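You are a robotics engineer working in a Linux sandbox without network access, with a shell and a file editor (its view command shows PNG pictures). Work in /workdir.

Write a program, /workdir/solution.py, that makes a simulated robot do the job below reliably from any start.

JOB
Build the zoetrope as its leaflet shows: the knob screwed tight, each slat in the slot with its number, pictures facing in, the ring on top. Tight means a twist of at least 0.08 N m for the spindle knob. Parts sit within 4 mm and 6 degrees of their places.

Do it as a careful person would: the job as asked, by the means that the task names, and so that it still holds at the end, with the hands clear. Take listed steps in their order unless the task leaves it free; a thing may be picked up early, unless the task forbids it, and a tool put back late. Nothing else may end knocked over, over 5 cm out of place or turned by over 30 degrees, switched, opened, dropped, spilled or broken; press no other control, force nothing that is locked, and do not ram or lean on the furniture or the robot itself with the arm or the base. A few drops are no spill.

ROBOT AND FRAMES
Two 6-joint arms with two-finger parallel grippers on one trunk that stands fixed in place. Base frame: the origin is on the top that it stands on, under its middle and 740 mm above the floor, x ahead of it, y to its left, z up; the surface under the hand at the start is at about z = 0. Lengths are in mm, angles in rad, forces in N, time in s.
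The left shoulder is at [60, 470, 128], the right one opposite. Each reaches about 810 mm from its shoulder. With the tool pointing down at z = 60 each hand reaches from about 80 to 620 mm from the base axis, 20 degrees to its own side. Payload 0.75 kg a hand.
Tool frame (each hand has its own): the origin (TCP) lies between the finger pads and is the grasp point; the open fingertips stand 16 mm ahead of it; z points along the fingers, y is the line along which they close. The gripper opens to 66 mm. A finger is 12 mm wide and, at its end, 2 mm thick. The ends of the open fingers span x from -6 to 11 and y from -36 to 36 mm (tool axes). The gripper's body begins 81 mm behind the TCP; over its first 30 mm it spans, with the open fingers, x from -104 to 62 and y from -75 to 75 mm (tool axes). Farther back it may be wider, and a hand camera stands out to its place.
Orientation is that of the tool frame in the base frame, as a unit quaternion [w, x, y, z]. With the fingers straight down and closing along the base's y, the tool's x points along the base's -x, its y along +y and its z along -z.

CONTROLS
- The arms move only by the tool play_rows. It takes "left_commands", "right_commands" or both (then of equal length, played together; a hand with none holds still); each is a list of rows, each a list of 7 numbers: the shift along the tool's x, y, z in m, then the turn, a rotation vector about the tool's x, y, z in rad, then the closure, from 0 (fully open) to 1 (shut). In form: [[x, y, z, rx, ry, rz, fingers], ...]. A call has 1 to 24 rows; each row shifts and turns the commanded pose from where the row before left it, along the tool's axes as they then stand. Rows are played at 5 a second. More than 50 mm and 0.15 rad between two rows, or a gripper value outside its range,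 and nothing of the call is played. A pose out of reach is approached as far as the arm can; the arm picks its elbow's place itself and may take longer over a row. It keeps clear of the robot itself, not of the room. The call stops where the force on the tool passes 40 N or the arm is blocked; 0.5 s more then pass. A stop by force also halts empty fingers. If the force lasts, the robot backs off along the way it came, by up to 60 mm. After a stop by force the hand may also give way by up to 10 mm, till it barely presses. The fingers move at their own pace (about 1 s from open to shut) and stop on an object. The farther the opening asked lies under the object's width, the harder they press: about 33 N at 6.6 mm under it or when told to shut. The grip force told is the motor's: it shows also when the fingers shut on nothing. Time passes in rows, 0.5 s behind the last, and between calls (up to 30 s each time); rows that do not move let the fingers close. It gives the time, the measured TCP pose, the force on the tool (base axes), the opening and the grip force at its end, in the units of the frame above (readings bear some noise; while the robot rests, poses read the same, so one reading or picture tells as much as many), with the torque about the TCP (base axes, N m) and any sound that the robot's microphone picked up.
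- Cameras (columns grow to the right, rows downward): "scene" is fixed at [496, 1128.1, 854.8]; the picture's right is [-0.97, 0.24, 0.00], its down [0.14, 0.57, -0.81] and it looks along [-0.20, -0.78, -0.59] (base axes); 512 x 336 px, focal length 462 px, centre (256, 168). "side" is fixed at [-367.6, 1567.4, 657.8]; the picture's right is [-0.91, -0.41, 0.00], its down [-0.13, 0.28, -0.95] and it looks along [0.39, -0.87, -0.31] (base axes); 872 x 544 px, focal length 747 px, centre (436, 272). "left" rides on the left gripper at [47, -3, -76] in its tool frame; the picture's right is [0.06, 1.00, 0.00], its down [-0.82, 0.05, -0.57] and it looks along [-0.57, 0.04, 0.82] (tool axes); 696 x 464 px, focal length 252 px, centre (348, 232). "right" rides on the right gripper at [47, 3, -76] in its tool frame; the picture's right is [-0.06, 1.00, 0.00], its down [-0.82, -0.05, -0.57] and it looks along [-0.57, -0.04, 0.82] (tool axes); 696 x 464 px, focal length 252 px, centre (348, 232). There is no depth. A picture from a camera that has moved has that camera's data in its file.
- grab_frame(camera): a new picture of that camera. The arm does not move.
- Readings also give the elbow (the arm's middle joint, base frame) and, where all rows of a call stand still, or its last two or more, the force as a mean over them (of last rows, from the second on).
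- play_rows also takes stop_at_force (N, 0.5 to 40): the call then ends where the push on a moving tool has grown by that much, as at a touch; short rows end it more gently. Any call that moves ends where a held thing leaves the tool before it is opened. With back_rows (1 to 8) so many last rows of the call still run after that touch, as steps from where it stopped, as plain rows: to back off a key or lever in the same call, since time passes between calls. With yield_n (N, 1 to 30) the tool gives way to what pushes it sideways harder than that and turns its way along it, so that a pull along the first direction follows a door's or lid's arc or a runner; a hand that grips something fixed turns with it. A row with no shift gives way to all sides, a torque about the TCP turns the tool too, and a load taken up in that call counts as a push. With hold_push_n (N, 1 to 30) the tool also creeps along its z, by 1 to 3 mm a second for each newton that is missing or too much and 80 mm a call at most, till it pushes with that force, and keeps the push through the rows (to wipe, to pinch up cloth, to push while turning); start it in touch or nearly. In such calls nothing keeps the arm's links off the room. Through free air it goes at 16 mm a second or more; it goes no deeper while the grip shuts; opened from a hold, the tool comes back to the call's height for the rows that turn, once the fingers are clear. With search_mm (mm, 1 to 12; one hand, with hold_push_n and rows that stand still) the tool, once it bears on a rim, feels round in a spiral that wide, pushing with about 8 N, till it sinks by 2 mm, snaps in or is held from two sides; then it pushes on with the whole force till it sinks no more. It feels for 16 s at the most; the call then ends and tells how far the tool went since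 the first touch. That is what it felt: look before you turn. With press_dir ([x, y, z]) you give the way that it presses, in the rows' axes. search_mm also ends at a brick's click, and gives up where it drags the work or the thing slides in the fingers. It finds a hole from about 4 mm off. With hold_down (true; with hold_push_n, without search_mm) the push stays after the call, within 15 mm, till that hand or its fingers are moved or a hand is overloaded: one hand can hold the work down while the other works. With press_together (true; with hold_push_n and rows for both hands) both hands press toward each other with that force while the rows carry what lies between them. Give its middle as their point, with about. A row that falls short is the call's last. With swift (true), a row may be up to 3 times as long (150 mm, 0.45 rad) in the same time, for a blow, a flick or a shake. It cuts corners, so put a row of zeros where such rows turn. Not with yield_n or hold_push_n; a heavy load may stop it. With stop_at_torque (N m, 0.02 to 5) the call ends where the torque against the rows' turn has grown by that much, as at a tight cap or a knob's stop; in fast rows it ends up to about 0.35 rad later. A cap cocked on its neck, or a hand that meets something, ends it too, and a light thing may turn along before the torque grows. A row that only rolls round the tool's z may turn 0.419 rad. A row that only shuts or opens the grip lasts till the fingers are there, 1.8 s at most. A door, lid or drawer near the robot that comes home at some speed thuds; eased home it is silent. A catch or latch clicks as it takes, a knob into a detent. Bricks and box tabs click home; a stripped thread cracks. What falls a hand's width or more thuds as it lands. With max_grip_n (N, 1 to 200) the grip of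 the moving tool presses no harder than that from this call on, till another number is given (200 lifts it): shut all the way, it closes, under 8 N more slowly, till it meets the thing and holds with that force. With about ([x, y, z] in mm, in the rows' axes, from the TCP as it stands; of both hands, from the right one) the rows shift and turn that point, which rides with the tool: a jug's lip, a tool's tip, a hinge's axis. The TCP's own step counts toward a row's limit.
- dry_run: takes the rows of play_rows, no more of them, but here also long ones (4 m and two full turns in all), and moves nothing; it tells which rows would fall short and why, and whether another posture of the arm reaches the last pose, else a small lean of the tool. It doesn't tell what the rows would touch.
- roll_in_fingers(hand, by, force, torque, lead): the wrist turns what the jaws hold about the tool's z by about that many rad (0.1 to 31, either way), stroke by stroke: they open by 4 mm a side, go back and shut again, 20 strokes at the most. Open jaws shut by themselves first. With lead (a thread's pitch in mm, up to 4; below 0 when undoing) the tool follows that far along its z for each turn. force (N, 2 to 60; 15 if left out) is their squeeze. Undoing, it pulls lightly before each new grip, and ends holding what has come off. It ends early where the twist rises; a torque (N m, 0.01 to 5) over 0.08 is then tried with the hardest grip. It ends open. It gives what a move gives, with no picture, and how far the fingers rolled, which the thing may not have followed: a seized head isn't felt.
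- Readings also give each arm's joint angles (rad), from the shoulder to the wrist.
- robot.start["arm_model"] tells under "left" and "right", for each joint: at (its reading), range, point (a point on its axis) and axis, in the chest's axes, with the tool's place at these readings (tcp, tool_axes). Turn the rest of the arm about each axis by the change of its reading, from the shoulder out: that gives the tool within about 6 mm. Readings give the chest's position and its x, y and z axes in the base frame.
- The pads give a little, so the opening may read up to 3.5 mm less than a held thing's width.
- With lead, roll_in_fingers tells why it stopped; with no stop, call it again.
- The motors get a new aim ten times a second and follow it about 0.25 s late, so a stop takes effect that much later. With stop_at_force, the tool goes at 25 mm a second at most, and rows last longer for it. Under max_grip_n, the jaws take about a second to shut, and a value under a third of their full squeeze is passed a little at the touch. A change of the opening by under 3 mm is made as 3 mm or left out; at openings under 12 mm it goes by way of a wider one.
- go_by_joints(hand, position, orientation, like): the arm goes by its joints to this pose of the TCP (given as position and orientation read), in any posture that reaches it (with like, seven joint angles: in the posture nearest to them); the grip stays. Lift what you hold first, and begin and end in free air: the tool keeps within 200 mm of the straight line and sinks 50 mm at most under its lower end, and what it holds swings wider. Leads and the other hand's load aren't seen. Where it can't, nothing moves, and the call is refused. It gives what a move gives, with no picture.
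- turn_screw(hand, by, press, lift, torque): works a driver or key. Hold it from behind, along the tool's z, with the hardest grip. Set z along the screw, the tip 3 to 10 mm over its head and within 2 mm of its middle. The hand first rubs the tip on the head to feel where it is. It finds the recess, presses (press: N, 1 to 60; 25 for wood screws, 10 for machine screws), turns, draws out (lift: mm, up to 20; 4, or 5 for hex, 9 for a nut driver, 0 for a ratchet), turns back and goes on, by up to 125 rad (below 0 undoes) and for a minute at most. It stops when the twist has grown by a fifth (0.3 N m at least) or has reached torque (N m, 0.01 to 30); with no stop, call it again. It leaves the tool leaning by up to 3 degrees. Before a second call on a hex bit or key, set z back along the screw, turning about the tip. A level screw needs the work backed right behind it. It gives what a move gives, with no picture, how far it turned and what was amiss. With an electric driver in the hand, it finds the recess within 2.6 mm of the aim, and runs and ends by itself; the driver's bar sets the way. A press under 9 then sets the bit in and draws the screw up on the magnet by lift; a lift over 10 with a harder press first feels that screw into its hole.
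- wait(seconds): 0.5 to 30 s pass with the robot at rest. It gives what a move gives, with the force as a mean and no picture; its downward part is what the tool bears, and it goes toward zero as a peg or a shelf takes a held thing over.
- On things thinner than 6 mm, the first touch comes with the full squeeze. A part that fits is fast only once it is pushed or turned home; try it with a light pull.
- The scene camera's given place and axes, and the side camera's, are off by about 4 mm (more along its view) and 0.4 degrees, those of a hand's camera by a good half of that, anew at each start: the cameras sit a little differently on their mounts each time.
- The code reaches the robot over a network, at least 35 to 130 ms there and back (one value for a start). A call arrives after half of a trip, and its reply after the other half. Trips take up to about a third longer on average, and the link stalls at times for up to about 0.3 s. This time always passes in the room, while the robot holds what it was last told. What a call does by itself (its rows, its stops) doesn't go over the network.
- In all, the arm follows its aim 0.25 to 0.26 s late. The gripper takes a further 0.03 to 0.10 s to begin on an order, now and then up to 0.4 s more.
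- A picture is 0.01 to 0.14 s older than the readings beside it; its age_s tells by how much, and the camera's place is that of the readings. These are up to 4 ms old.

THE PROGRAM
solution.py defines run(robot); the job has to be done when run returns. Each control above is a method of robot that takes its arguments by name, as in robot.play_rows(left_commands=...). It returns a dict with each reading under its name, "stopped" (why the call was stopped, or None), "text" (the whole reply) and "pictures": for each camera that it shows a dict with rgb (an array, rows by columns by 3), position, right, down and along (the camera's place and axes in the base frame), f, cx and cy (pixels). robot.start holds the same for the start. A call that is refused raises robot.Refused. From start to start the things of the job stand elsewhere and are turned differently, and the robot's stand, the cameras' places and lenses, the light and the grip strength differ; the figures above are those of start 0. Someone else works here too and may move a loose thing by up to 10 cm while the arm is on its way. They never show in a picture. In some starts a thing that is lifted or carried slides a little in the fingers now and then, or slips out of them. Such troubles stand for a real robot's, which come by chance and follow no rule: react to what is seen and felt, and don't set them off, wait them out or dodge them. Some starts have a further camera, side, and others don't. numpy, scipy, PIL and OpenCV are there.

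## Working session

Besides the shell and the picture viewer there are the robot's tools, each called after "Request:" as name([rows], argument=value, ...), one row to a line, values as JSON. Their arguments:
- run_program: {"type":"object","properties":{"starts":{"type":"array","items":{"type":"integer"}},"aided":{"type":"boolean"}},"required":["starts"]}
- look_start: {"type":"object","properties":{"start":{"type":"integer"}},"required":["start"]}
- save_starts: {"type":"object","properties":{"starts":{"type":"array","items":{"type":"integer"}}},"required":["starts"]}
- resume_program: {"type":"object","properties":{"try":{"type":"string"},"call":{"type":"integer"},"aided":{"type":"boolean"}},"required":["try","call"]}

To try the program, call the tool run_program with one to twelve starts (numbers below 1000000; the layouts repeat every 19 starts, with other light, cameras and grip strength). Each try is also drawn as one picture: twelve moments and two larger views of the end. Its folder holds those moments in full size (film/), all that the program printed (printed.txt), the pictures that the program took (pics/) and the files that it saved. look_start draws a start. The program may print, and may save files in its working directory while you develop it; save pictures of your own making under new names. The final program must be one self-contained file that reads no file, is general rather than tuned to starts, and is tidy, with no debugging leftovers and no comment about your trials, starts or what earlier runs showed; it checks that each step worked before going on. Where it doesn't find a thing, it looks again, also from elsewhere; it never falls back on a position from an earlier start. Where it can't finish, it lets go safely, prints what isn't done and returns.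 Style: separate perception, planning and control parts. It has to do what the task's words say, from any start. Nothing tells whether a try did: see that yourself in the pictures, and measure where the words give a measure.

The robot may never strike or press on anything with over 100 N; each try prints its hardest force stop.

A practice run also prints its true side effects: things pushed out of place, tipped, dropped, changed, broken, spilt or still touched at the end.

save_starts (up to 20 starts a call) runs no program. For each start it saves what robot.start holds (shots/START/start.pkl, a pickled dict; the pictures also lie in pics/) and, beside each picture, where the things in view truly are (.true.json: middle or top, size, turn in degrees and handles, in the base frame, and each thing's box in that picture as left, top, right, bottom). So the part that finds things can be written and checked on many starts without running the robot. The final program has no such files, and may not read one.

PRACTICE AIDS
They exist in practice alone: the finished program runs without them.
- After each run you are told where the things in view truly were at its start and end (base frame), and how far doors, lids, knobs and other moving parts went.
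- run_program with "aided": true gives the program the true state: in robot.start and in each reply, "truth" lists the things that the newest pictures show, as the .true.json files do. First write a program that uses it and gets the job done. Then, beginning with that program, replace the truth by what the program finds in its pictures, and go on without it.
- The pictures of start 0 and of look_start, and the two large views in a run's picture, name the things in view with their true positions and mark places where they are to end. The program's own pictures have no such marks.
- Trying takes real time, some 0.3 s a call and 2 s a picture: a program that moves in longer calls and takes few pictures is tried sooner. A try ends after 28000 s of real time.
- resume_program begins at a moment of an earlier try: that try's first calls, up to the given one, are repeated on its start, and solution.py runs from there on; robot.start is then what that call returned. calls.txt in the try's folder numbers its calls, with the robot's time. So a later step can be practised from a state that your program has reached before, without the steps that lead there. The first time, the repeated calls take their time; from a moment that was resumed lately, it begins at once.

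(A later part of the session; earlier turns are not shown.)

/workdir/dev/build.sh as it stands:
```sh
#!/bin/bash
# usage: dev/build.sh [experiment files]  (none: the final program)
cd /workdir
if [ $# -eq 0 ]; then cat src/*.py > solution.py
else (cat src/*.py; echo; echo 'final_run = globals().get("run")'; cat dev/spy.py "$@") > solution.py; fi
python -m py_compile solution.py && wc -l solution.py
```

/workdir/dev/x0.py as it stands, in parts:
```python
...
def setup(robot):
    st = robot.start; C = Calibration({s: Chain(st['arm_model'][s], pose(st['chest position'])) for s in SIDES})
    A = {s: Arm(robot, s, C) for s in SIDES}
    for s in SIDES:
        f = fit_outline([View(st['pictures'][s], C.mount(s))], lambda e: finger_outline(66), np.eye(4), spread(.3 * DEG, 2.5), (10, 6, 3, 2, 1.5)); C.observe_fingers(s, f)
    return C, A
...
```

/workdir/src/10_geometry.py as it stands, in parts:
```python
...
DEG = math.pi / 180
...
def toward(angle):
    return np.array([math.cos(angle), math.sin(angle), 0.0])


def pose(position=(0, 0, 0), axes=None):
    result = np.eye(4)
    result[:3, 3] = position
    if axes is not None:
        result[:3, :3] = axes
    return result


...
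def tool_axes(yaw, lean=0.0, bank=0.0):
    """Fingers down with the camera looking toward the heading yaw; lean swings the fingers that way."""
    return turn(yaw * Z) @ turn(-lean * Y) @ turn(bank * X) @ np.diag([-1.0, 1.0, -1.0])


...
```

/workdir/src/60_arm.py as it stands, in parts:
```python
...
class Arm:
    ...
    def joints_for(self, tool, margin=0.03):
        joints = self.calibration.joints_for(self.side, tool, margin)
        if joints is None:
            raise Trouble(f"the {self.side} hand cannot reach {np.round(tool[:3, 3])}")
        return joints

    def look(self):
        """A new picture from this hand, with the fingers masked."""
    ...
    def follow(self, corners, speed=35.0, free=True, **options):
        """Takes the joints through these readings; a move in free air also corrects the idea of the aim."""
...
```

View /workdir/tmp/m.png

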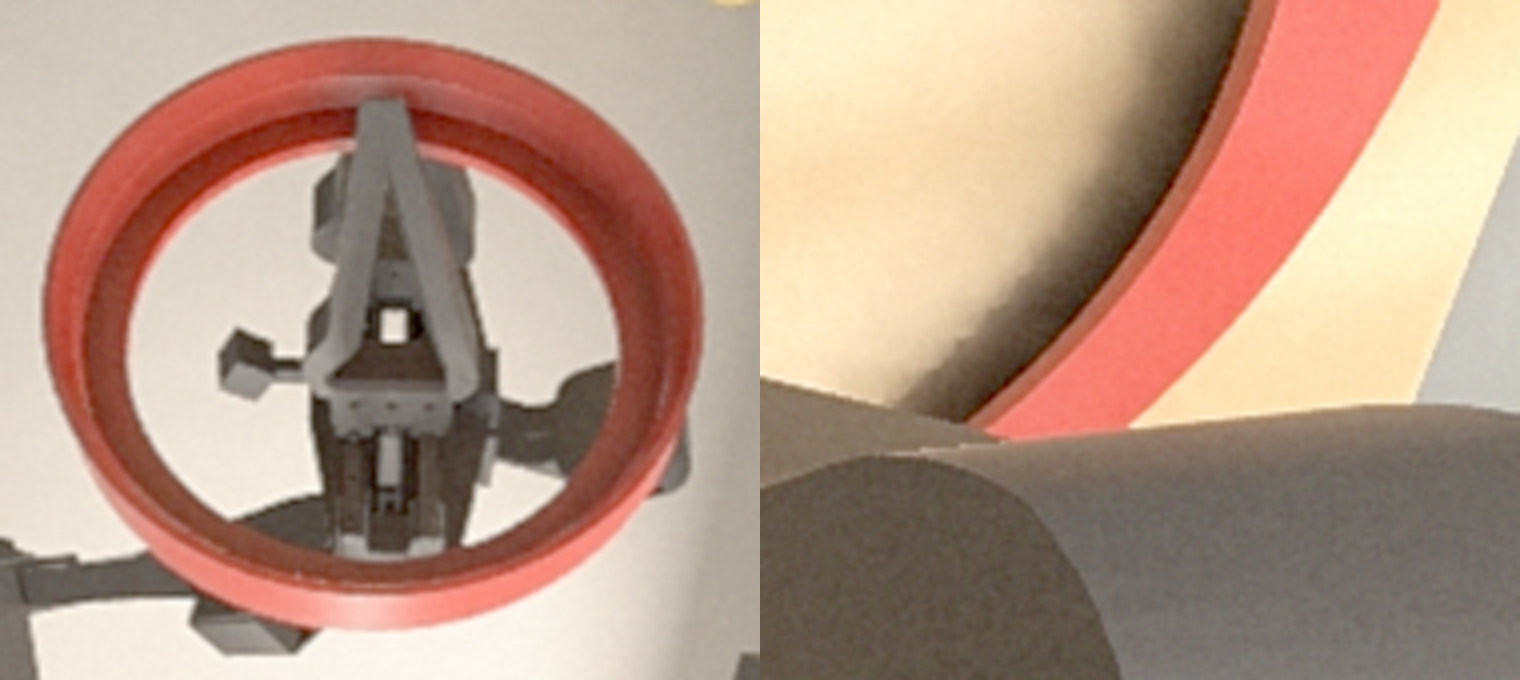

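```bash
cd /workdir
cat > dev/e13.py <<'E'
def go(robot):
    C, A = setup(robot)
    def at(a, hd, r, z, lean):
        T = pose(a.chain.shoulder * (1, 1, 0) + r * toward(hd) + z * Z, tool_axes(hd, lean)); a.follow([a.joints_for(T)]); return a.look()
    for s, sg in (('right', 1), ('left', -1)):
        a = A[s]
        for hd, r, z, lean in ((72, 340, 320, 10), (60, 210, 320, -5), (5, 190, 320, -5), (28, 400, 340, 22), (0, 400, 320, 10), (18, 290, 240, 32)):
            at(a, sg * hd * DEG, r, z, lean * DEG)
E
dev/build.sh dev/x0.py dev/e13.py
```

```text
866 solution.py
```

Request:
run_program(starts=[19,21,22,24,26,27,28,30,32,34,36,37])

```text
start 19: the program ran to its end; ended at 30 s after 24 calls; force stops 0; side effects: none; picture: runs/014_start19/film.png
truly, at the start (base frame, mm): zoetrope foot middle [236.0, 46.0, 47.0], turned -91.0 degrees; brass bearing middle [360.0, 229.0, 15.0], turned 140.0 degrees; slotted disc middle [153.0, 249.0, 22.0], turned 136.0 degrees; white spacer middle [376.0, 77.0, 6.0], turned -6.0 degrees; picture slat middle [396.0, -218.0, 52.0], turned -89.0 degrees; picture slat middle [411.0, 366.0, 52.0], turned -90.0 degrees; picture slat middle [400.0, -380.0, 52.0], turned -89.0 degrees; picture slat middle [411.0, 204.0, 52.0], turned -90.0 degrees; picture slat middle [411.0, 474.0, 52.0], turned -90.0 degrees; picture slat middle [395.0, -164.0, 52.0], turned -89.0 degrees; picture slat middle [411.0, 312.0, 52.0], turned -90.0 degrees; picture slat middle [399.0, -326.0, 52.0], turned -89.0 degrees; picture slat middle [411.0, 420.0, 52.0], turned -90.0 degrees; picture slat middle [394.0, -110.0, 52.0], turned -89.0 degrees; picture slat middle [398.0, -272.0, 52.0], turned -89.0 degrees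; picture slat middle [411.0, 258.0, 52.0], turned -90.0 degrees
truly, at the end (base frame, mm): zoetrope foot middle [236.0, 46.0, 47.0], turned -91.0 degrees; brass bearing middle [360.0, 229.0, 15.0], turned 140.0 degrees; slotted disc middle [153.0, 249.0, 22.0], turned 136.0 degrees; white spacer middle [376.0, 77.0, 6.0], turned -6.0 degrees; picture slat middle [396.0, -218.0, 52.0], turned -89.0 degrees; picture slat middle [411.0, 366.0, 52.0], turned -90.0 degrees; picture slat middle [400.0, -380.0, 52.0], turned -89.0 degrees; picture slat middle [411.0, 204.0, 52.0], turned -90.0 degrees; picture slat middle [411.0, 474.0, 52.0], turned -90.0 degrees; picture slat middle [395.0, -164.0, 52.0], turned -89.0 degrees; picture slat middle [411.0, 312.0, 52.0], turned -90.0 degrees; picture slat middle [399.0, -326.0, 52.0], turned -89.0 degrees; picture slat middle [411.0, 420.0, 52.0], turned -90.0 degrees; picture slat middle [394.0, -110.0, 52.0], turned -89.0 degrees; picture slat middle [398.0, -272.0, 52.0], turned -89.0 degrees; picture slat middle [411.0, 258.0, 52.0], turned -90.0 degrees

start 21: the program ran to its end; ended at 30 s after 24 calls; force stops 0; side effects: none; picture: runs/014_start21/film.png
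truly, at the start (base frame, mm): zoetrope foot middle [324.0, 34.0, 47.0], turned -92.0 degrees; brass bearing middle [198.0, 327.0, 6.0], turned 94.0 degrees; slotted disc middle [228.0, 207.0, 21.0], turned 83.0 degrees; white spacer middle [208.0, 412.0, 9.0], turned 89.0 degrees; picture slat middle [498.0, -254.0, 52.0], turned -90.0 degrees; picture slat middle [485.0, 373.0, 52.0], turned -85.0 degrees; picture slat middle [499.0, -416.0, 52.0], turned -90.0 degrees; picture slat middle [498.0, 211.0, 52.0], turned -85.0 degrees; picture slat middle [475.0, 480.0, 52.0], turned -85.0 degrees; picture slat middle [497.0, -200.0, 52.0], turned -90.0 degrees; picture slat middle [489.0, 319.0, 52.0], turned -85.0 degrees; picture slat middle [499.0, -362.0, 52.0], turned -90.0 degrees; picture slat middle [480.0, 427.0, 52.0], turned -85.0 degrees; picture slat middle [497.0, -147.0, 52.0], turned -90.0 degrees; picture slat middle [498.0, -308.0, 52.0], turned -90.0 degrees; picture slat middle [494.0, 265.0, 52.0], turned -85.0 degrees
truly, at the end (base frame, mm): zoetrope foot middle [324.0, 34.0, 47.0], turned -92.0 degrees; brass bearing middle [198.0, 327.0, 6.0], turned 94.0 degrees; slotted disc middle [228.0, 207.0, 21.0], turned 83.0 degrees; white spacer middle [208.0, 412.0, 9.0], turned 89.0 degrees; picture slat middle [498.0, -254.0, 52.0], turned -90.0 degrees; picture slat middle [485.0, 373.0, 52.0], turned -85.0 degrees; picture slat middle [499.0, -416.0, 52.0], turned -90.0 degrees; picture slat middle [498.0, 211.0, 52.0], turned -85.0 degrees; picture slat middle [475.0, 480.0, 52.0], turned -85.0 degrees; picture slat middle [497.0, -200.0, 52.0], turned -90.0 degrees; picture slat middle [489.0, 319.0, 52.0], turned -85.0 degrees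; picture slat middle [499.0, -362.0, 52.0], turned -90.0 degrees; picture slat middle [480.0, 427.0, 52.0], turned -85.0 degrees; picture slat middle [497.0, -147.0, 52.0], turned -90.0 degrees; picture slat middle [498.0, -308.0, 52.0], turned -90.0 degrees; picture slat middle [494.0, 265.0, 52.0], turned -85.0 degrees

start 22: the program ran to its end; ended at 30 s after 24 calls; force stops 0; side effects: none; picture: runs/014_start22/film.png
truly, at the start (base frame, mm): zoetrope foot middle [240.0, 34.0, 47.0], turned -98.0 degrees; brass bearing middle [500.0, 504.0, 6.0], turned 149.0 degrees; slotted disc middle [137.0, 232.0, 20.0], turned 20.0 degrees; white spacer middle [227.0, 457.0, 15.0], turned -41.0 degrees; picture slat middle [397.0, -253.0, 52.0], turned -88.0 degrees; picture slat middle [411.0, 366.0, 52.0], turned -90.0 degrees; picture slat middle [403.0, -415.0, 52.0], turned -88.0 degrees; picture slat middle [411.0, 204.0, 52.0], turned -90.0 degrees; picture slat middle [411.0, 474.0, 52.0], turned -90.0 degrees; picture slat middle [395.0, -199.0, 52.0], turned -88.0 degrees; picture slat middle [411.0, 312.0, 52.0], turned -90.0 degrees; picture slat middle [401.0, -361.0, 52.0], turned -88.0 degrees; picture slat middle [411.0, 420.0, 52.0], turned -90.0 degrees; picture slat middle [393.0, -145.0, 52.0], turned -88.0 degrees; picture slat middle [399.0, -307.0, 52.0], turned -88.0 degrees; picture slat middle [411.0, 258.0, 52.0], turned -90.0 degrees
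truly, at the end (base frame, mm): zoetrope foot middle [240.0, 34.0, 47.0], turned -98.0 degrees; brass bearing middle [500.0, 504.0, 6.0], turned 149.0 degrees; slotted disc middle [137.0, 232.0, 20.0], turned 20.0 degrees; white spacer middle [227.0, 457.0, 15.0], turned -41.0 degrees; picture slat middle [397.0, -253.0, 52.0], turned -88.0 degrees; picture slat middle [411.0, 366.0, 52.0], turned -90.0 degrees; picture slat middle [403.0, -415.0, 52.0], turned -88.0 degrees; picture slat middle [411.0, 204.0, 52.0], turned -90.0 degrees; picture slat middle [411.0, 474.0, 52.0], turned -90.0 degrees; picture slat middle [395.0, -199.0, 52.0], turned -88.0 degrees; picture slat middle [411.0, 312.0, 52.0], turned -90.0 degrees; picture slat middle [401.0, -361.0, 52.0], turned -88.0 degrees; picture slat middle [411.0, 420.0, 52.0], turned -90.0 degrees; picture slat middle [393.0, -145.0, 52.0], turned -88.0 degrees; picture slat middle [399.0, -307.0, 52.0], turned -88.0 degrees; picture slat middle [411.0, 258.0, 52.0], turned -90.0 degrees

start 24: the program ran to its end; ended at 30 s after 24 calls; force stops 0; side effects: none; picture: runs/014_start24/film.png
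truly, at the start (base frame, mm): zoetrope foot middle [266.0, 95.0, 47.0], turned -95.0 degrees; brass bearing middle [254.0, 453.0, 15.0], turned -164.0 degrees; slotted disc middle [311.0, 319.0, 22.0], turned -90.0 degrees; white spacer middle [113.0, 248.0, 6.0], turned -133.0 degrees; picture slat middle [431.0, -199.0, 52.0], turned -90.0 degrees; picture slat middle [461.0, 416.0, 52.0], turned -90.0 degrees; picture slat middle [430.0, -361.0, 52.0], turned -90.0 degrees; picture slat middle [461.0, 254.0, 52.0], turned -90.0 degrees; picture slat middle [461.0, 524.0, 52.0], turned -90.0 degrees; picture slat middle [431.0, -145.0, 52.0], turned -90.0 degrees; picture slat middle [461.0, 362.0, 52.0], turned -90.0 degrees; picture slat middle [430.0, -307.0, 52.0], turned -90.0 degrees; picture slat middle [461.0, 470.0, 52.0], turned -90.0 degrees; picture slat middle [431.0, -91.0, 52.0], turned -90.0 degrees; picture slat middle [430.0, -253.0, 52.0], turned -90.0 degrees; picture slat middle [461.0, 308.0, 52.0], turned -90.0 degrees
truly, at the end (base frame, mm): zoetrope foot middle [266.0, 95.0, 47.0], turned -95.0 degrees; brass bearing middle [254.0, 453.0, 15.0], turned -164.0 degrees; slotted disc middle [311.0, 319.0, 22.0], turned -90.0 degrees; white spacer middle [113.0, 248.0, 6.0], turned -133.0 degrees; picture slat middle [431.0, -199.0, 52.0], turned -90.0 degrees; picture slat middle [461.0, 416.0, 52.0], turned -90.0 degrees; picture slat middle [430.0, -361.0, 52.0], turned -90.0 degrees; picture slat middle [461.0, 254.0, 52.0], turned -90.0 degrees; picture slat middle [461.0, 524.0, 52.0], turned -90.0 degrees; picture slat middle [431.0, -145.0, 52.0], turned -90.0 degrees; picture slat middle [461.0, 362.0, 52.0], turned -90.0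 degrees; picture slat middle [430.0, -307.0, 52.0], turned -90.0 degrees; picture slat middle [461.0, 470.0, 52.0], turned -90.0 degrees; picture slat middle [431.0, -91.0, 52.0], turned -90.0 degrees; picture slat middle [430.0, -253.0, 52.0], turned -90.0 degrees; picture slat middle [461.0, 308.0, 52.0], turned -90.0 degrees

start 26: the program ran to its end; ended at 31 s after 24 calls; force stops 0; side effects: none; picture: runs/014_start26/film.png
truly, at the start (base frame, mm): zoetrope foot middle [336.0, 25.0, 47.0], turned -82.0 degrees; brass bearing middle [292.0, 445.0, 15.0], turned -152.0 degrees; slotted disc middle [330.0, 267.0, 22.0], turned -89.0 degrees; white spacer middle [205.0, 411.0, 9.0], turned 89.0 degrees; picture slat middle [511.0, -244.0, 52.0], turned -90.0 degrees; picture slat middle [479.0, 367.0, 52.0], turned -89.0 degrees; picture slat middle [511.0, -406.0, 52.0], turned -90.0 degrees; picture slat middle [481.0, 205.0, 52.0], turned -89.0 degrees; picture slat middle [477.0, 474.0, 52.0], turned -89.0 degrees; picture slat middle [511.0, -190.0, 52.0], turned -90.0 degrees; picture slat middle [479.0, 313.0, 52.0], turned -89.0 degrees; picture slat middle [511.0, -352.0, 52.0], turned -90.0 degrees; picture slat middle [478.0, 420.0, 52.0], turned -89.0 degrees; picture slat middle [511.0, -136.0, 52.0], turned -90.0 degrees; picture slat middle [511.0, -298.0, 52.0], turned -90.0 degrees; picture slat middle [480.0, 259.0, 52.0], turned -89.0 degrees
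truly, at the end (base frame, mm): zoetrope foot middle [336.0, 25.0, 47.0], turned -82.0 degrees; brass bearing middle [292.0, 445.0, 15.0], turned -152.0 degrees; slotted disc middle [330.0, 267.0, 22.0], turned -89.0 degrees; white spacer middle [205.0, 411.0, 9.0], turned 89.0 degrees; picture slat middle [511.0, -244.0, 52.0], turned -90.0 degrees; picture slat middle [479.0, 367.0, 52.0], turned -89.0 degrees; picture slat middle [511.0, -406.0, 52.0], turned -90.0 degrees; picture slat middle [481.0, 205.0, 52.0], turned -89.0 degrees; picture slat middle [477.0, 474.0, 52.0], turned -89.0 degrees; picture slat middle [511.0, -190.0, 52.0], turned -90.0 degrees; picture slat middle [479.0, 313.0, 52.0], turned -89.0 degrees; picture slat middle [511.0, -352.0, 52.0], turned -90.0 degrees; picture slat middle [478.0, 420.0, 52.0], turned -89.0 degrees; picture slat middle [511.0, -136.0, 52.0], turned -90.0 degrees; picture slat middle [511.0, -298.0, 52.0], turned -90.0 degrees; picture slat middle [480.0, 259.0, 52.0], turned -89.0 degrees

start 27: the program ran to its end; ended at 32 s after 24 calls; force stops 0; side effects: none; picture: runs/014_start27/film.png
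truly, at the start (base frame, mm): zoetrope foot middle [216.0, 34.0, 47.0], turned -98.0 degrees; brass bearing middle [512.0, 482.0, 6.0], turned -78.0 degrees; slotted disc middle [246.0, 247.0, 22.0], turned -90.0 degrees; white spacer middle [319.0, 112.0, 6.0], turned 116.0 degrees; picture slat middle [401.0, -260.0, 52.0], turned -90.0 degrees; picture slat middle [397.0, 343.0, 52.0], turned -90.0 degrees; picture slat middle [400.0, -422.0, 52.0], turned -90.0 degrees; picture slat middle [396.0, 181.0, 52.0], turned -90.0 degrees; picture slat middle [398.0, 451.0, 52.0], turned -90.0 degrees; picture slat middle [401.0, -206.0, 52.0], turned -90.0 degrees; picture slat middle [397.0, 289.0, 52.0], turned -90.0 degrees; picture slat middle [400.0, -368.0, 52.0], turned -90.0 degrees; picture slat middle [397.0, 397.0, 52.0], turned -90.0 degrees; picture slat middle [401.0, -152.0, 52.0], turned -90.0 degrees; picture slat middle [400.0, -314.0, 52.0], turned -90.0 degrees; picture slat middle [396.0, 235.0, 52.0], turned -90.0 degrees
truly, at the end (base frame, mm): zoetrope foot middle [216.0, 34.0, 47.0], turned -98.0 degrees; brass bearing middle [512.0, 482.0, 6.0], turned -78.0 degrees; slotted disc middle [246.0, 247.0, 22.0], turned -90.0 degrees; white spacer middle [319.0, 112.0, 6.0], turned 116.0 degrees; picture slat middle [401.0, -260.0, 52.0], turned -90.0 degrees; picture slat middle [397.0, 343.0, 52.0], turned -90.0 degrees; picture slat middle [400.0, -422.0, 52.0], turned -90.0 degrees; picture slat middle [396.0, 181.0, 52.0], turned -90.0 degrees; picture slat middle [398.0, 451.0, 52.0], turned -90.0 degrees; picture slat middle [401.0, -206.0, 52.0], turned -90.0 degrees; picture slat middle [397.0, 289.0, 52.0], turned -90.0 degrees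; picture slat middle [400.0, -368.0, 52.0], turned -90.0 degrees; picture slat middle [397.0, 397.0, 52.0], turned -90.0 degrees; picture slat middle [401.0, -152.0, 52.0], turned -90.0 degrees; picture slat middle [400.0, -314.0, 52.0], turned -90.0 degrees; picture slat middle [396.0, 235.0, 52.0], turned -90.0 degrees

start 28: the program ran to its end; ended at 32 s after 25 calls; force stops 0; side effects: none; picture: runs/014_start28/film.png
truly, at the start (base frame, mm): zoetrope foot middle [350.0, 39.0, 47.0], turned -77.0 degrees; slotted disc middle [249.0, 420.0, 21.0], turned 11.0 degrees; white spacer middle [701.0, 278.0, 6.0], turned 79.0 degrees; picture slat middle [497.0, -230.0, 52.0], turned -86.0 degrees; picture slat middle [511.0, 366.0, 52.0], turned -90.0 degrees; picture slat middle [508.0, -391.0, 52.0], turned -86.0 degrees; picture slat middle [511.0, 204.0, 52.0], turned -90.0 degrees; picture slat middle [511.0, 474.0, 52.0], turned -90.0 degrees; picture slat middle [494.0, -176.0, 52.0], turned -86.0 degrees; picture slat middle [511.0, 312.0, 52.0], turned -90.0 degrees; picture slat middle [504.0, -337.0, 52.0], turned -86.0 degrees; picture slat middle [511.0, 420.0, 52.0], turned -90.0 degrees; picture slat middle [491.0, -122.0, 52.0], turned -86.0 degrees; picture slat middle [501.0, -284.0, 52.0], turned -86.0 degrees; picture slat middle [511.0, 258.0, 52.0], turned -90.0 degrees; top ring middle [320.0, -173.0, 17.0], turned -106.0 degrees
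truly, at the end (base frame, mm): zoetrope foot middle [350.0, 39.0, 47.0], turned -77.0 degrees; slotted disc middle [249.0, 420.0, 21.0], turned 11.0 degrees; white spacer middle [701.0, 278.0, 6.0], turned 79.0 degrees; picture slat middle [497.0, -230.0, 52.0], turned -86.0 degrees; picture slat middle [511.0, 366.0, 52.0], turned -90.0 degrees; picture slat middle [508.0, -391.0, 52.0], turned -86.0 degrees; picture slat middle [511.0, 204.0, 52.0], turned -90.0 degrees; picture slat middle [511.0, 474.0, 52.0], turned -90.0 degrees; picture slat middle [494.0, -176.0, 52.0], turned -86.0 degrees; picture slat middle [511.0, 312.0, 52.0], turned -90.0 degrees; picture slat middle [504.0, -337.0, 52.0], turned -86.0 degrees; picture slat middle [511.0, 420.0, 52.0], turned -90.0 degrees; picture slat middle [491.0, -122.0, 52.0], turned -86.0 degrees; picture slat middle [501.0, -284.0, 52.0], turned -86.0 degrees; picture slat middle [511.0, 258.0, 52.0], turned -90.0 degrees; top ring middle [320.0, -173.0, 17.0], turned -106.0 degrees

start 30: the program ran to its end; ended at 32 s after 24 calls; force stops 0; side effects: none; picture: runs/014_start30/film.png
truly, at the start (base frame, mm): zoetrope foot middle [215.0, 48.0, 47.0], turned -97.0 degrees; brass bearing middle [313.0, 499.0, 15.0], turned 102.0 degrees; slotted disc middle [261.0, 269.0, 22.0], turned -90.0 degrees; white spacer middle [27.0, 148.0, 6.0], turned -9.0 degrees; picture slat middle [388.0, -255.0, 52.0], turned -94.0 degrees; picture slat middle [411.0, 366.0, 52.0], turned -90.0 degrees; picture slat middle [377.0, -416.0, 52.0], turned -94.0 degrees; picture slat middle [411.0, 204.0, 52.0], turned -90.0 degrees; picture slat middle [411.0, 474.0, 52.0], turned -90.0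 degrees; picture slat middle [391.0, -201.0, 52.0], turned -94.0 degrees; picture slat middle [411.0, 312.0, 52.0], turned -90.0 degrees; picture slat middle [380.0, -363.0, 52.0], turned -94.0 degrees; picture slat middle [411.0, 420.0, 52.0], turned -90.0 degrees; picture slat middle [395.0, -147.0, 52.0], turned -94.0 degrees; picture slat middle [384.0, -309.0, 52.0], turned -94.0 degrees; picture slat middle [411.0, 258.0, 52.0], turned -90.0 degrees
truly, at the end (base frame, mm): zoetrope foot middle [215.0, 48.0, 47.0], turned -97.0 degrees; brass bearing middle [313.0, 499.0, 15.0], turned 102.0 degrees; slotted disc middle [261.0, 269.0, 22.0], turned -90.0 degrees; white spacer middle [27.0, 148.0, 6.0], turned -9.0 degrees; picture slat middle [388.0, -255.0, 52.0], turned -94.0 degrees; picture slat middle [411.0, 366.0, 52.0], turned -90.0 degrees; picture slat middle [377.0, -416.0, 52.0], turned -94.0 degrees; picture slat middle [411.0, 204.0, 52.0], turned -90.0 degrees; picture slat middle [411.0, 474.0, 52.0], turned -90.0 degrees; picture slat middle [391.0, -201.0, 52.0], turned -94.0 degrees; picture slat middle [411.0, 312.0, 52.0], turned -90.0 degrees; picture slat middle [380.0, -363.0, 52.0], turned -94.0 degrees; picture slat middle [411.0, 420.0, 52.0], turned -90.0 degrees; picture slat middle [395.0, -147.0, 52.0], turned -94.0 degrees; picture slat middle [384.0, -309.0, 52.0], turned -94.0 degrees; picture slat middle [411.0, 258.0, 52.0], turned -90.0 degrees

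start 32: the program ran to its end; ended at 30 s after 24 calls; force stops 0; side effects: none; picture: runs/014_start32/film.png
truly, at the start (base frame, mm): zoetrope foot middle [307.0, 90.0, 47.0], turned -74.0 degrees; brass bearing middle [241.0, 526.0, 15.0], turned -160.0 degrees; slotted disc middle [284.0, 321.0, 22.0], turned -88.0 degrees; white spacer middle [163.0, 242.0, 9.0], turned 102.0 degrees; picture slat middle [452.0, -171.0, 52.0], turned -90.0 degrees; picture slat middle [431.0, 422.0, 52.0], turned -88.0 degrees; picture slat middle [451.0, -333.0, 52.0], turned -90.0 degrees; picture slat middle [436.0, 260.0, 52.0], turned -88.0 degrees; picture slat middle [427.0, 530.0, 52.0], turned -88.0 degrees; picture slat middle [453.0, -117.0, 52.0], turned -90.0 degrees; picture slat middle [432.0, 368.0, 52.0], turned -88.0 degrees; picture slat middle [451.0, -279.0, 52.0], turned -90.0 degrees; picture slat middle [429.0, 476.0, 52.0], turned -88.0 degrees; picture slat middle [453.0, -63.0, 52.0], turned -90.0 degrees; picture slat middle [452.0, -225.0, 52.0], turned -90.0 degrees; picture slat middle [434.0, 314.0, 52.0], turned -88.0 degrees
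truly, at the end (base frame, mm): zoetrope foot middle [307.0, 90.0, 47.0], turned -74.0 degrees; brass bearing middle [241.0, 526.0, 15.0], turned -160.0 degrees; slotted disc middle [284.0, 321.0, 22.0], turned -88.0 degrees; white spacer middle [163.0, 242.0, 9.0], turned 102.0 degrees; picture slat middle [452.0, -171.0, 52.0], turned -90.0 degrees; picture slat middle [431.0, 422.0, 52.0], turned -88.0 degrees; picture slat middle [451.0, -333.0, 52.0], turned -90.0 degrees; picture slat middle [436.0, 260.0, 52.0], turned -88.0 degrees; picture slat middle [427.0, 530.0, 52.0], turned -88.0 degrees; picture slat middle [453.0, -117.0, 52.0], turned -90.0 degrees; picture slat middle [432.0, 368.0, 52.0], turned -88.0 degrees; picture slat middle [451.0, -279.0, 52.0], turned -90.0 degrees; picture slat middle [429.0, 476.0, 52.0], turned -88.0 degrees; picture slat middle [453.0, -63.0, 52.0], turned -90.0 degrees; picture slat middle [452.0, -225.0, 52.0], turned -90.0 degrees; picture slat middle [434.0, 314.0, 52.0], turned -88.0 degrees

start 34: the program ran to its end; ended at 32 s after 24 calls; force stops 0; side effects: none; picture: runs/014_start34/film.png
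truly, at the start (base frame, mm): zoetrope foot middle [314.0, 6.0, 47.0], turned -118.0 degrees; brass bearing middle [428.0, 229.0, 15.0], turned -141.0 degrees; slotted disc middle [242.0, 399.0, 22.0], turned 92.0 degrees; white spacer middle [632.0, 456.0, 6.0], turned -130.0 degrees; picture slat middle [506.0, -249.0, 52.0], turned -92.0 degrees; picture slat middle [480.0, 352.0, 52.0], turned -96.0 degrees; picture slat middle [500.0, -411.0, 52.0], turned -92.0 degrees; picture slat middle [463.0, 191.0, 52.0], turned -96.0 degrees; picture slat middle [491.0, 460.0, 52.0], turned -96.0 degrees; picture slat middle [508.0, -196.0, 52.0], turned -92.0 degrees; picture slat middle [474.0, 298.0, 52.0], turned -96.0 degrees; picture slat middle [502.0, -357.0, 52.0], turned -92.0 degrees; picture slat middle [485.0, 406.0, 52.0], turned -96.0 degrees; picture slat middle [510.0, -142.0, 52.0], turned -92.0 degrees; picture slat middle [504.0, -303.0, 52.0], turned -92.0 degrees; picture slat middle [469.0, 245.0, 52.0], turned -96.0 degrees
truly, at the end (base frame, mm): zoetrope foot middle [314.0, 6.0, 47.0], turned -118.0 degrees; brass bearing middle [428.0, 229.0, 15.0], turned -141.0 degrees; slotted disc middle [242.0, 399.0, 22.0], turned 92.0 degrees; white spacer middle [632.0, 456.0, 6.0], turned -130.0 degrees; picture slat middle [506.0, -249.0, 52.0], turned -92.0 degrees; picture slat middle [480.0, 352.0, 52.0], turned -96.0 degrees; picture slat middle [500.0, -411.0, 52.0], turned -92.0 degrees; picture slat middle [463.0, 191.0, 52.0], turned -96.0 degrees; picture slat middle [491.0, 460.0, 52.0], turned -96.0 degrees; picture slat middle [508.0, -196.0, 52.0], turned -92.0 degrees; picture slat middle [474.0, 298.0, 52.0], turned -96.0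 degrees; picture slat middle [502.0, -357.0, 52.0], turned -92.0 degrees; picture slat middle [485.0, 406.0, 52.0], turned -96.0 degrees; picture slat middle [510.0, -142.0, 52.0], turned -92.0 degrees; picture slat middle [504.0, -303.0, 52.0], turned -92.0 degrees; picture slat middle [469.0, 245.0, 52.0], turned -96.0 degrees

start 36: the program ran to its end; ended at 32 s after 24 calls; force stops 0; side effects: none; picture: runs/014_start36/film.png
truly, at the start (base frame, mm): zoetrope foot middle [335.0, 10.0, 47.0], turned -98.0 degrees; brass bearing middle [360.0, 519.0, 6.0], turned -85.0 degrees; slotted disc middle [265.0, 235.0, 22.0], turned -171.0 degrees; white spacer middle [191.0, 411.0, 6.0], turned 121.0 degrees; picture slat middle [501.0, -251.0, 52.0], turned -94.0 degrees; picture slat middle [511.0, 366.0, 52.0], turned -90.0 degrees; picture slat middle [491.0, -413.0, 52.0], turned -94.0 degrees; picture slat middle [511.0, 204.0, 52.0], turned -90.0 degrees; picture slat middle [511.0, 474.0, 52.0], turned -90.0 degrees; picture slat middle [504.0, -197.0, 52.0], turned -94.0 degrees; picture slat middle [511.0, 312.0, 52.0], turned -90.0 degrees; picture slat middle [494.0, -359.0, 52.0], turned -94.0 degrees; picture slat middle [511.0, 420.0, 52.0], turned -90.0 degrees; picture slat middle [508.0, -143.0, 52.0], turned -94.0 degrees; picture slat middle [497.0, -305.0, 52.0], turned -94.0 degrees; picture slat middle [511.0, 258.0, 52.0], turned -90.0 degrees
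truly, at the end (base frame, mm): zoetrope foot middle [335.0, 10.0, 47.0], turned -98.0 degrees; brass bearing middle [360.0, 519.0, 6.0], turned -85.0 degrees; slotted disc middle [265.0, 235.0, 22.0], turned -171.0 degrees; white spacer middle [191.0, 411.0, 6.0], turned 121.0 degrees; picture slat middle [501.0, -251.0, 52.0], turned -94.0 degrees; picture slat middle [511.0, 366.0, 52.0], turned -90.0 degrees; picture slat middle [491.0, -413.0, 52.0], turned -94.0 degrees; picture slat middle [511.0, 204.0, 52.0], turned -90.0 degrees; picture slat middle [511.0, 474.0, 52.0], turned -90.0 degrees; picture slat middle [504.0, -197.0, 52.0], turned -94.0 degrees; picture slat middle [511.0, 312.0, 52.0], turned -90.0 degrees; picture slat middle [494.0, -359.0, 52.0], turned -94.0 degrees; picture slat middle [511.0, 420.0, 52.0], turned -90.0 degrees; picture slat middle [508.0, -143.0, 52.0], turned -94.0 degrees; picture slat middle [497.0, -305.0, 52.0], turned -94.0 degrees; picture slat middle [511.0, 258.0, 52.0], turned -90.0 degrees

start 37: the program ran to its end; ended at 32 s after 25 calls; force stops 0; side effects: none; picture: runs/014_start37/film.png
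truly, at the start (base frame, mm): zoetrope foot middle [360.0, 9.0, 47.0], turned -111.0 degrees; brass bearing middle [472.0, 192.0, 15.0], turned -107.0 degrees; slotted disc middle [244.0, 388.0, 21.0], turned -154.0 degrees; white spacer middle [388.0, 130.0, 6.0], turned 0.0 degrees; picture slat middle [489.0, -231.0, 52.0], turned -91.0 degrees; picture slat middle [506.0, 371.0, 52.0], turned -90.0 degrees; picture slat middle [487.0, -393.0, 52.0], turned -91.0 degrees; picture slat middle [505.0, 209.0, 52.0], turned -90.0 degrees; picture slat middle [506.0, 479.0, 52.0], turned -90.0 degrees; picture slat middle [490.0, -177.0, 52.0], turned -91.0 degrees; picture slat middle [506.0, 317.0, 52.0], turned -90.0 degrees; picture slat middle [488.0, -339.0, 52.0], turned -91.0 degrees; picture slat middle [506.0, 425.0, 52.0], turned -90.0 degrees; picture slat middle [490.0, -123.0, 52.0], turned -91.0 degrees; picture slat middle [488.0, -285.0, 52.0], turned -91.0 degrees; picture slat middle [506.0, 263.0, 52.0], turned -90.0 degrees
truly, at the end (base frame, mm): zoetrope foot middle [360.0, 9.0, 47.0], turned -111.0 degrees; brass bearing middle [472.0, 192.0, 15.0], turned -107.0 degrees; slotted disc middle [244.0, 388.0, 21.0], turned -154.0 degrees; white spacer middle [388.0, 130.0, 6.0], turned 0.0 degrees; picture slat middle [489.0, -231.0, 52.0], turned -91.0 degrees; picture slat middle [506.0, 371.0, 52.0], turned -90.0 degrees; picture slat middle [487.0, -393.0, 52.0], turned -91.0 degrees; picture slat middle [505.0, 209.0, 52.0], turned -90.0 degrees; picture slat middle [506.0, 479.0, 52.0], turned -90.0 degrees; picture slat middle [490.0, -177.0, 52.0], turned -91.0 degrees; picture slat middle [506.0, 317.0, 52.0], turned -90.0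 degrees; picture slat middle [488.0, -339.0, 52.0], turned -91.0 degrees; picture slat middle [506.0, 425.0, 52.0], turned -90.0 degrees; picture slat middle [490.0, -123.0, 52.0], turned -91.0 degrees; picture slat middle [488.0, -285.0, 52.0], turned -91.0 degrees; picture slat middle [506.0, 263.0, 52.0], turned -90.0 degrees
```

```bash
cd /workdir; ls runs | tail -13 | tr '\n' ' '
```

```text
013_start16 014_start19 014_start21 014_start22 014_start24 014_start26 014_start27 014_start28 014_start30 014_start32 014_start34 014_start36 014_start37 
```

```bash
cd /workdir && ls && ls src dev runs && wc -l src/* dev/*
```

```text
__pycache__
dev
pics
runs
shots
solution.py
src
start0
tmp
dev:
base0.py
build.sh
cal1.py
cal2.py
cal3.py
cal4.py
e1.py
e10.py
e11.py
e12.py
e13.py
e2.py
e3.py
e4.py
e5.py
e6.py
e7.py
e8.py
e9.py
kin0.py
lay.py
load.py
log0.py
mont.py
spy.py
t1.py
t2.py
vis0.py
x0.py

runs:
002_start1
003_start4
004_start4
004_start7
005_start2
006_start0
006_start13
006_start15
006_start9
007_start17
008_start16
009_start16
010_start16
011_start16
012_start16
013_start16
014_start19
014_start21
014_start22
014_start24
014_start26
014_start27
014_start28
014_start30
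014_start32
014_start34
014_start36
014_start37

src:
10_geometry.py
20_edges.py
25_shapes.py
30_find.py
40_filter.py
60_arm.py
  181 src/10_geometry.py
  179 src/20_edges.py
  104 src/25_shapes.py
   40 src/30_find.py
  103 src/40_filter.py
  150 src/60_arm.py
   40 dev/base0.py
    6 dev/build.sh
   40 dev/cal1.py
   46 dev/cal2.py
   36 dev/cal3.py
   50 dev/cal4.py
   21 dev/e1.py
   28 dev/e10.py
   17 dev/e11.py
   22 dev/e12.py
    8 dev/e13.py
   13 dev/e2.py
   40 dev/e3.py
   39 dev/e4.py
   12 dev/e5.py
   44 dev/e6.py
   42 dev/e7.py
   36 dev/e8.py
   23 dev/e9.py
   27 dev/kin0.py
    9 dev/lay.py
   31 dev/load.py
   14 dev/log0.py
   19 dev/mont.py
   34 dev/spy.py
   27 dev/t1.py
   12 dev/t2.py
   86 dev/vis0.py
   65 dev/x0.py
 1644 total
```

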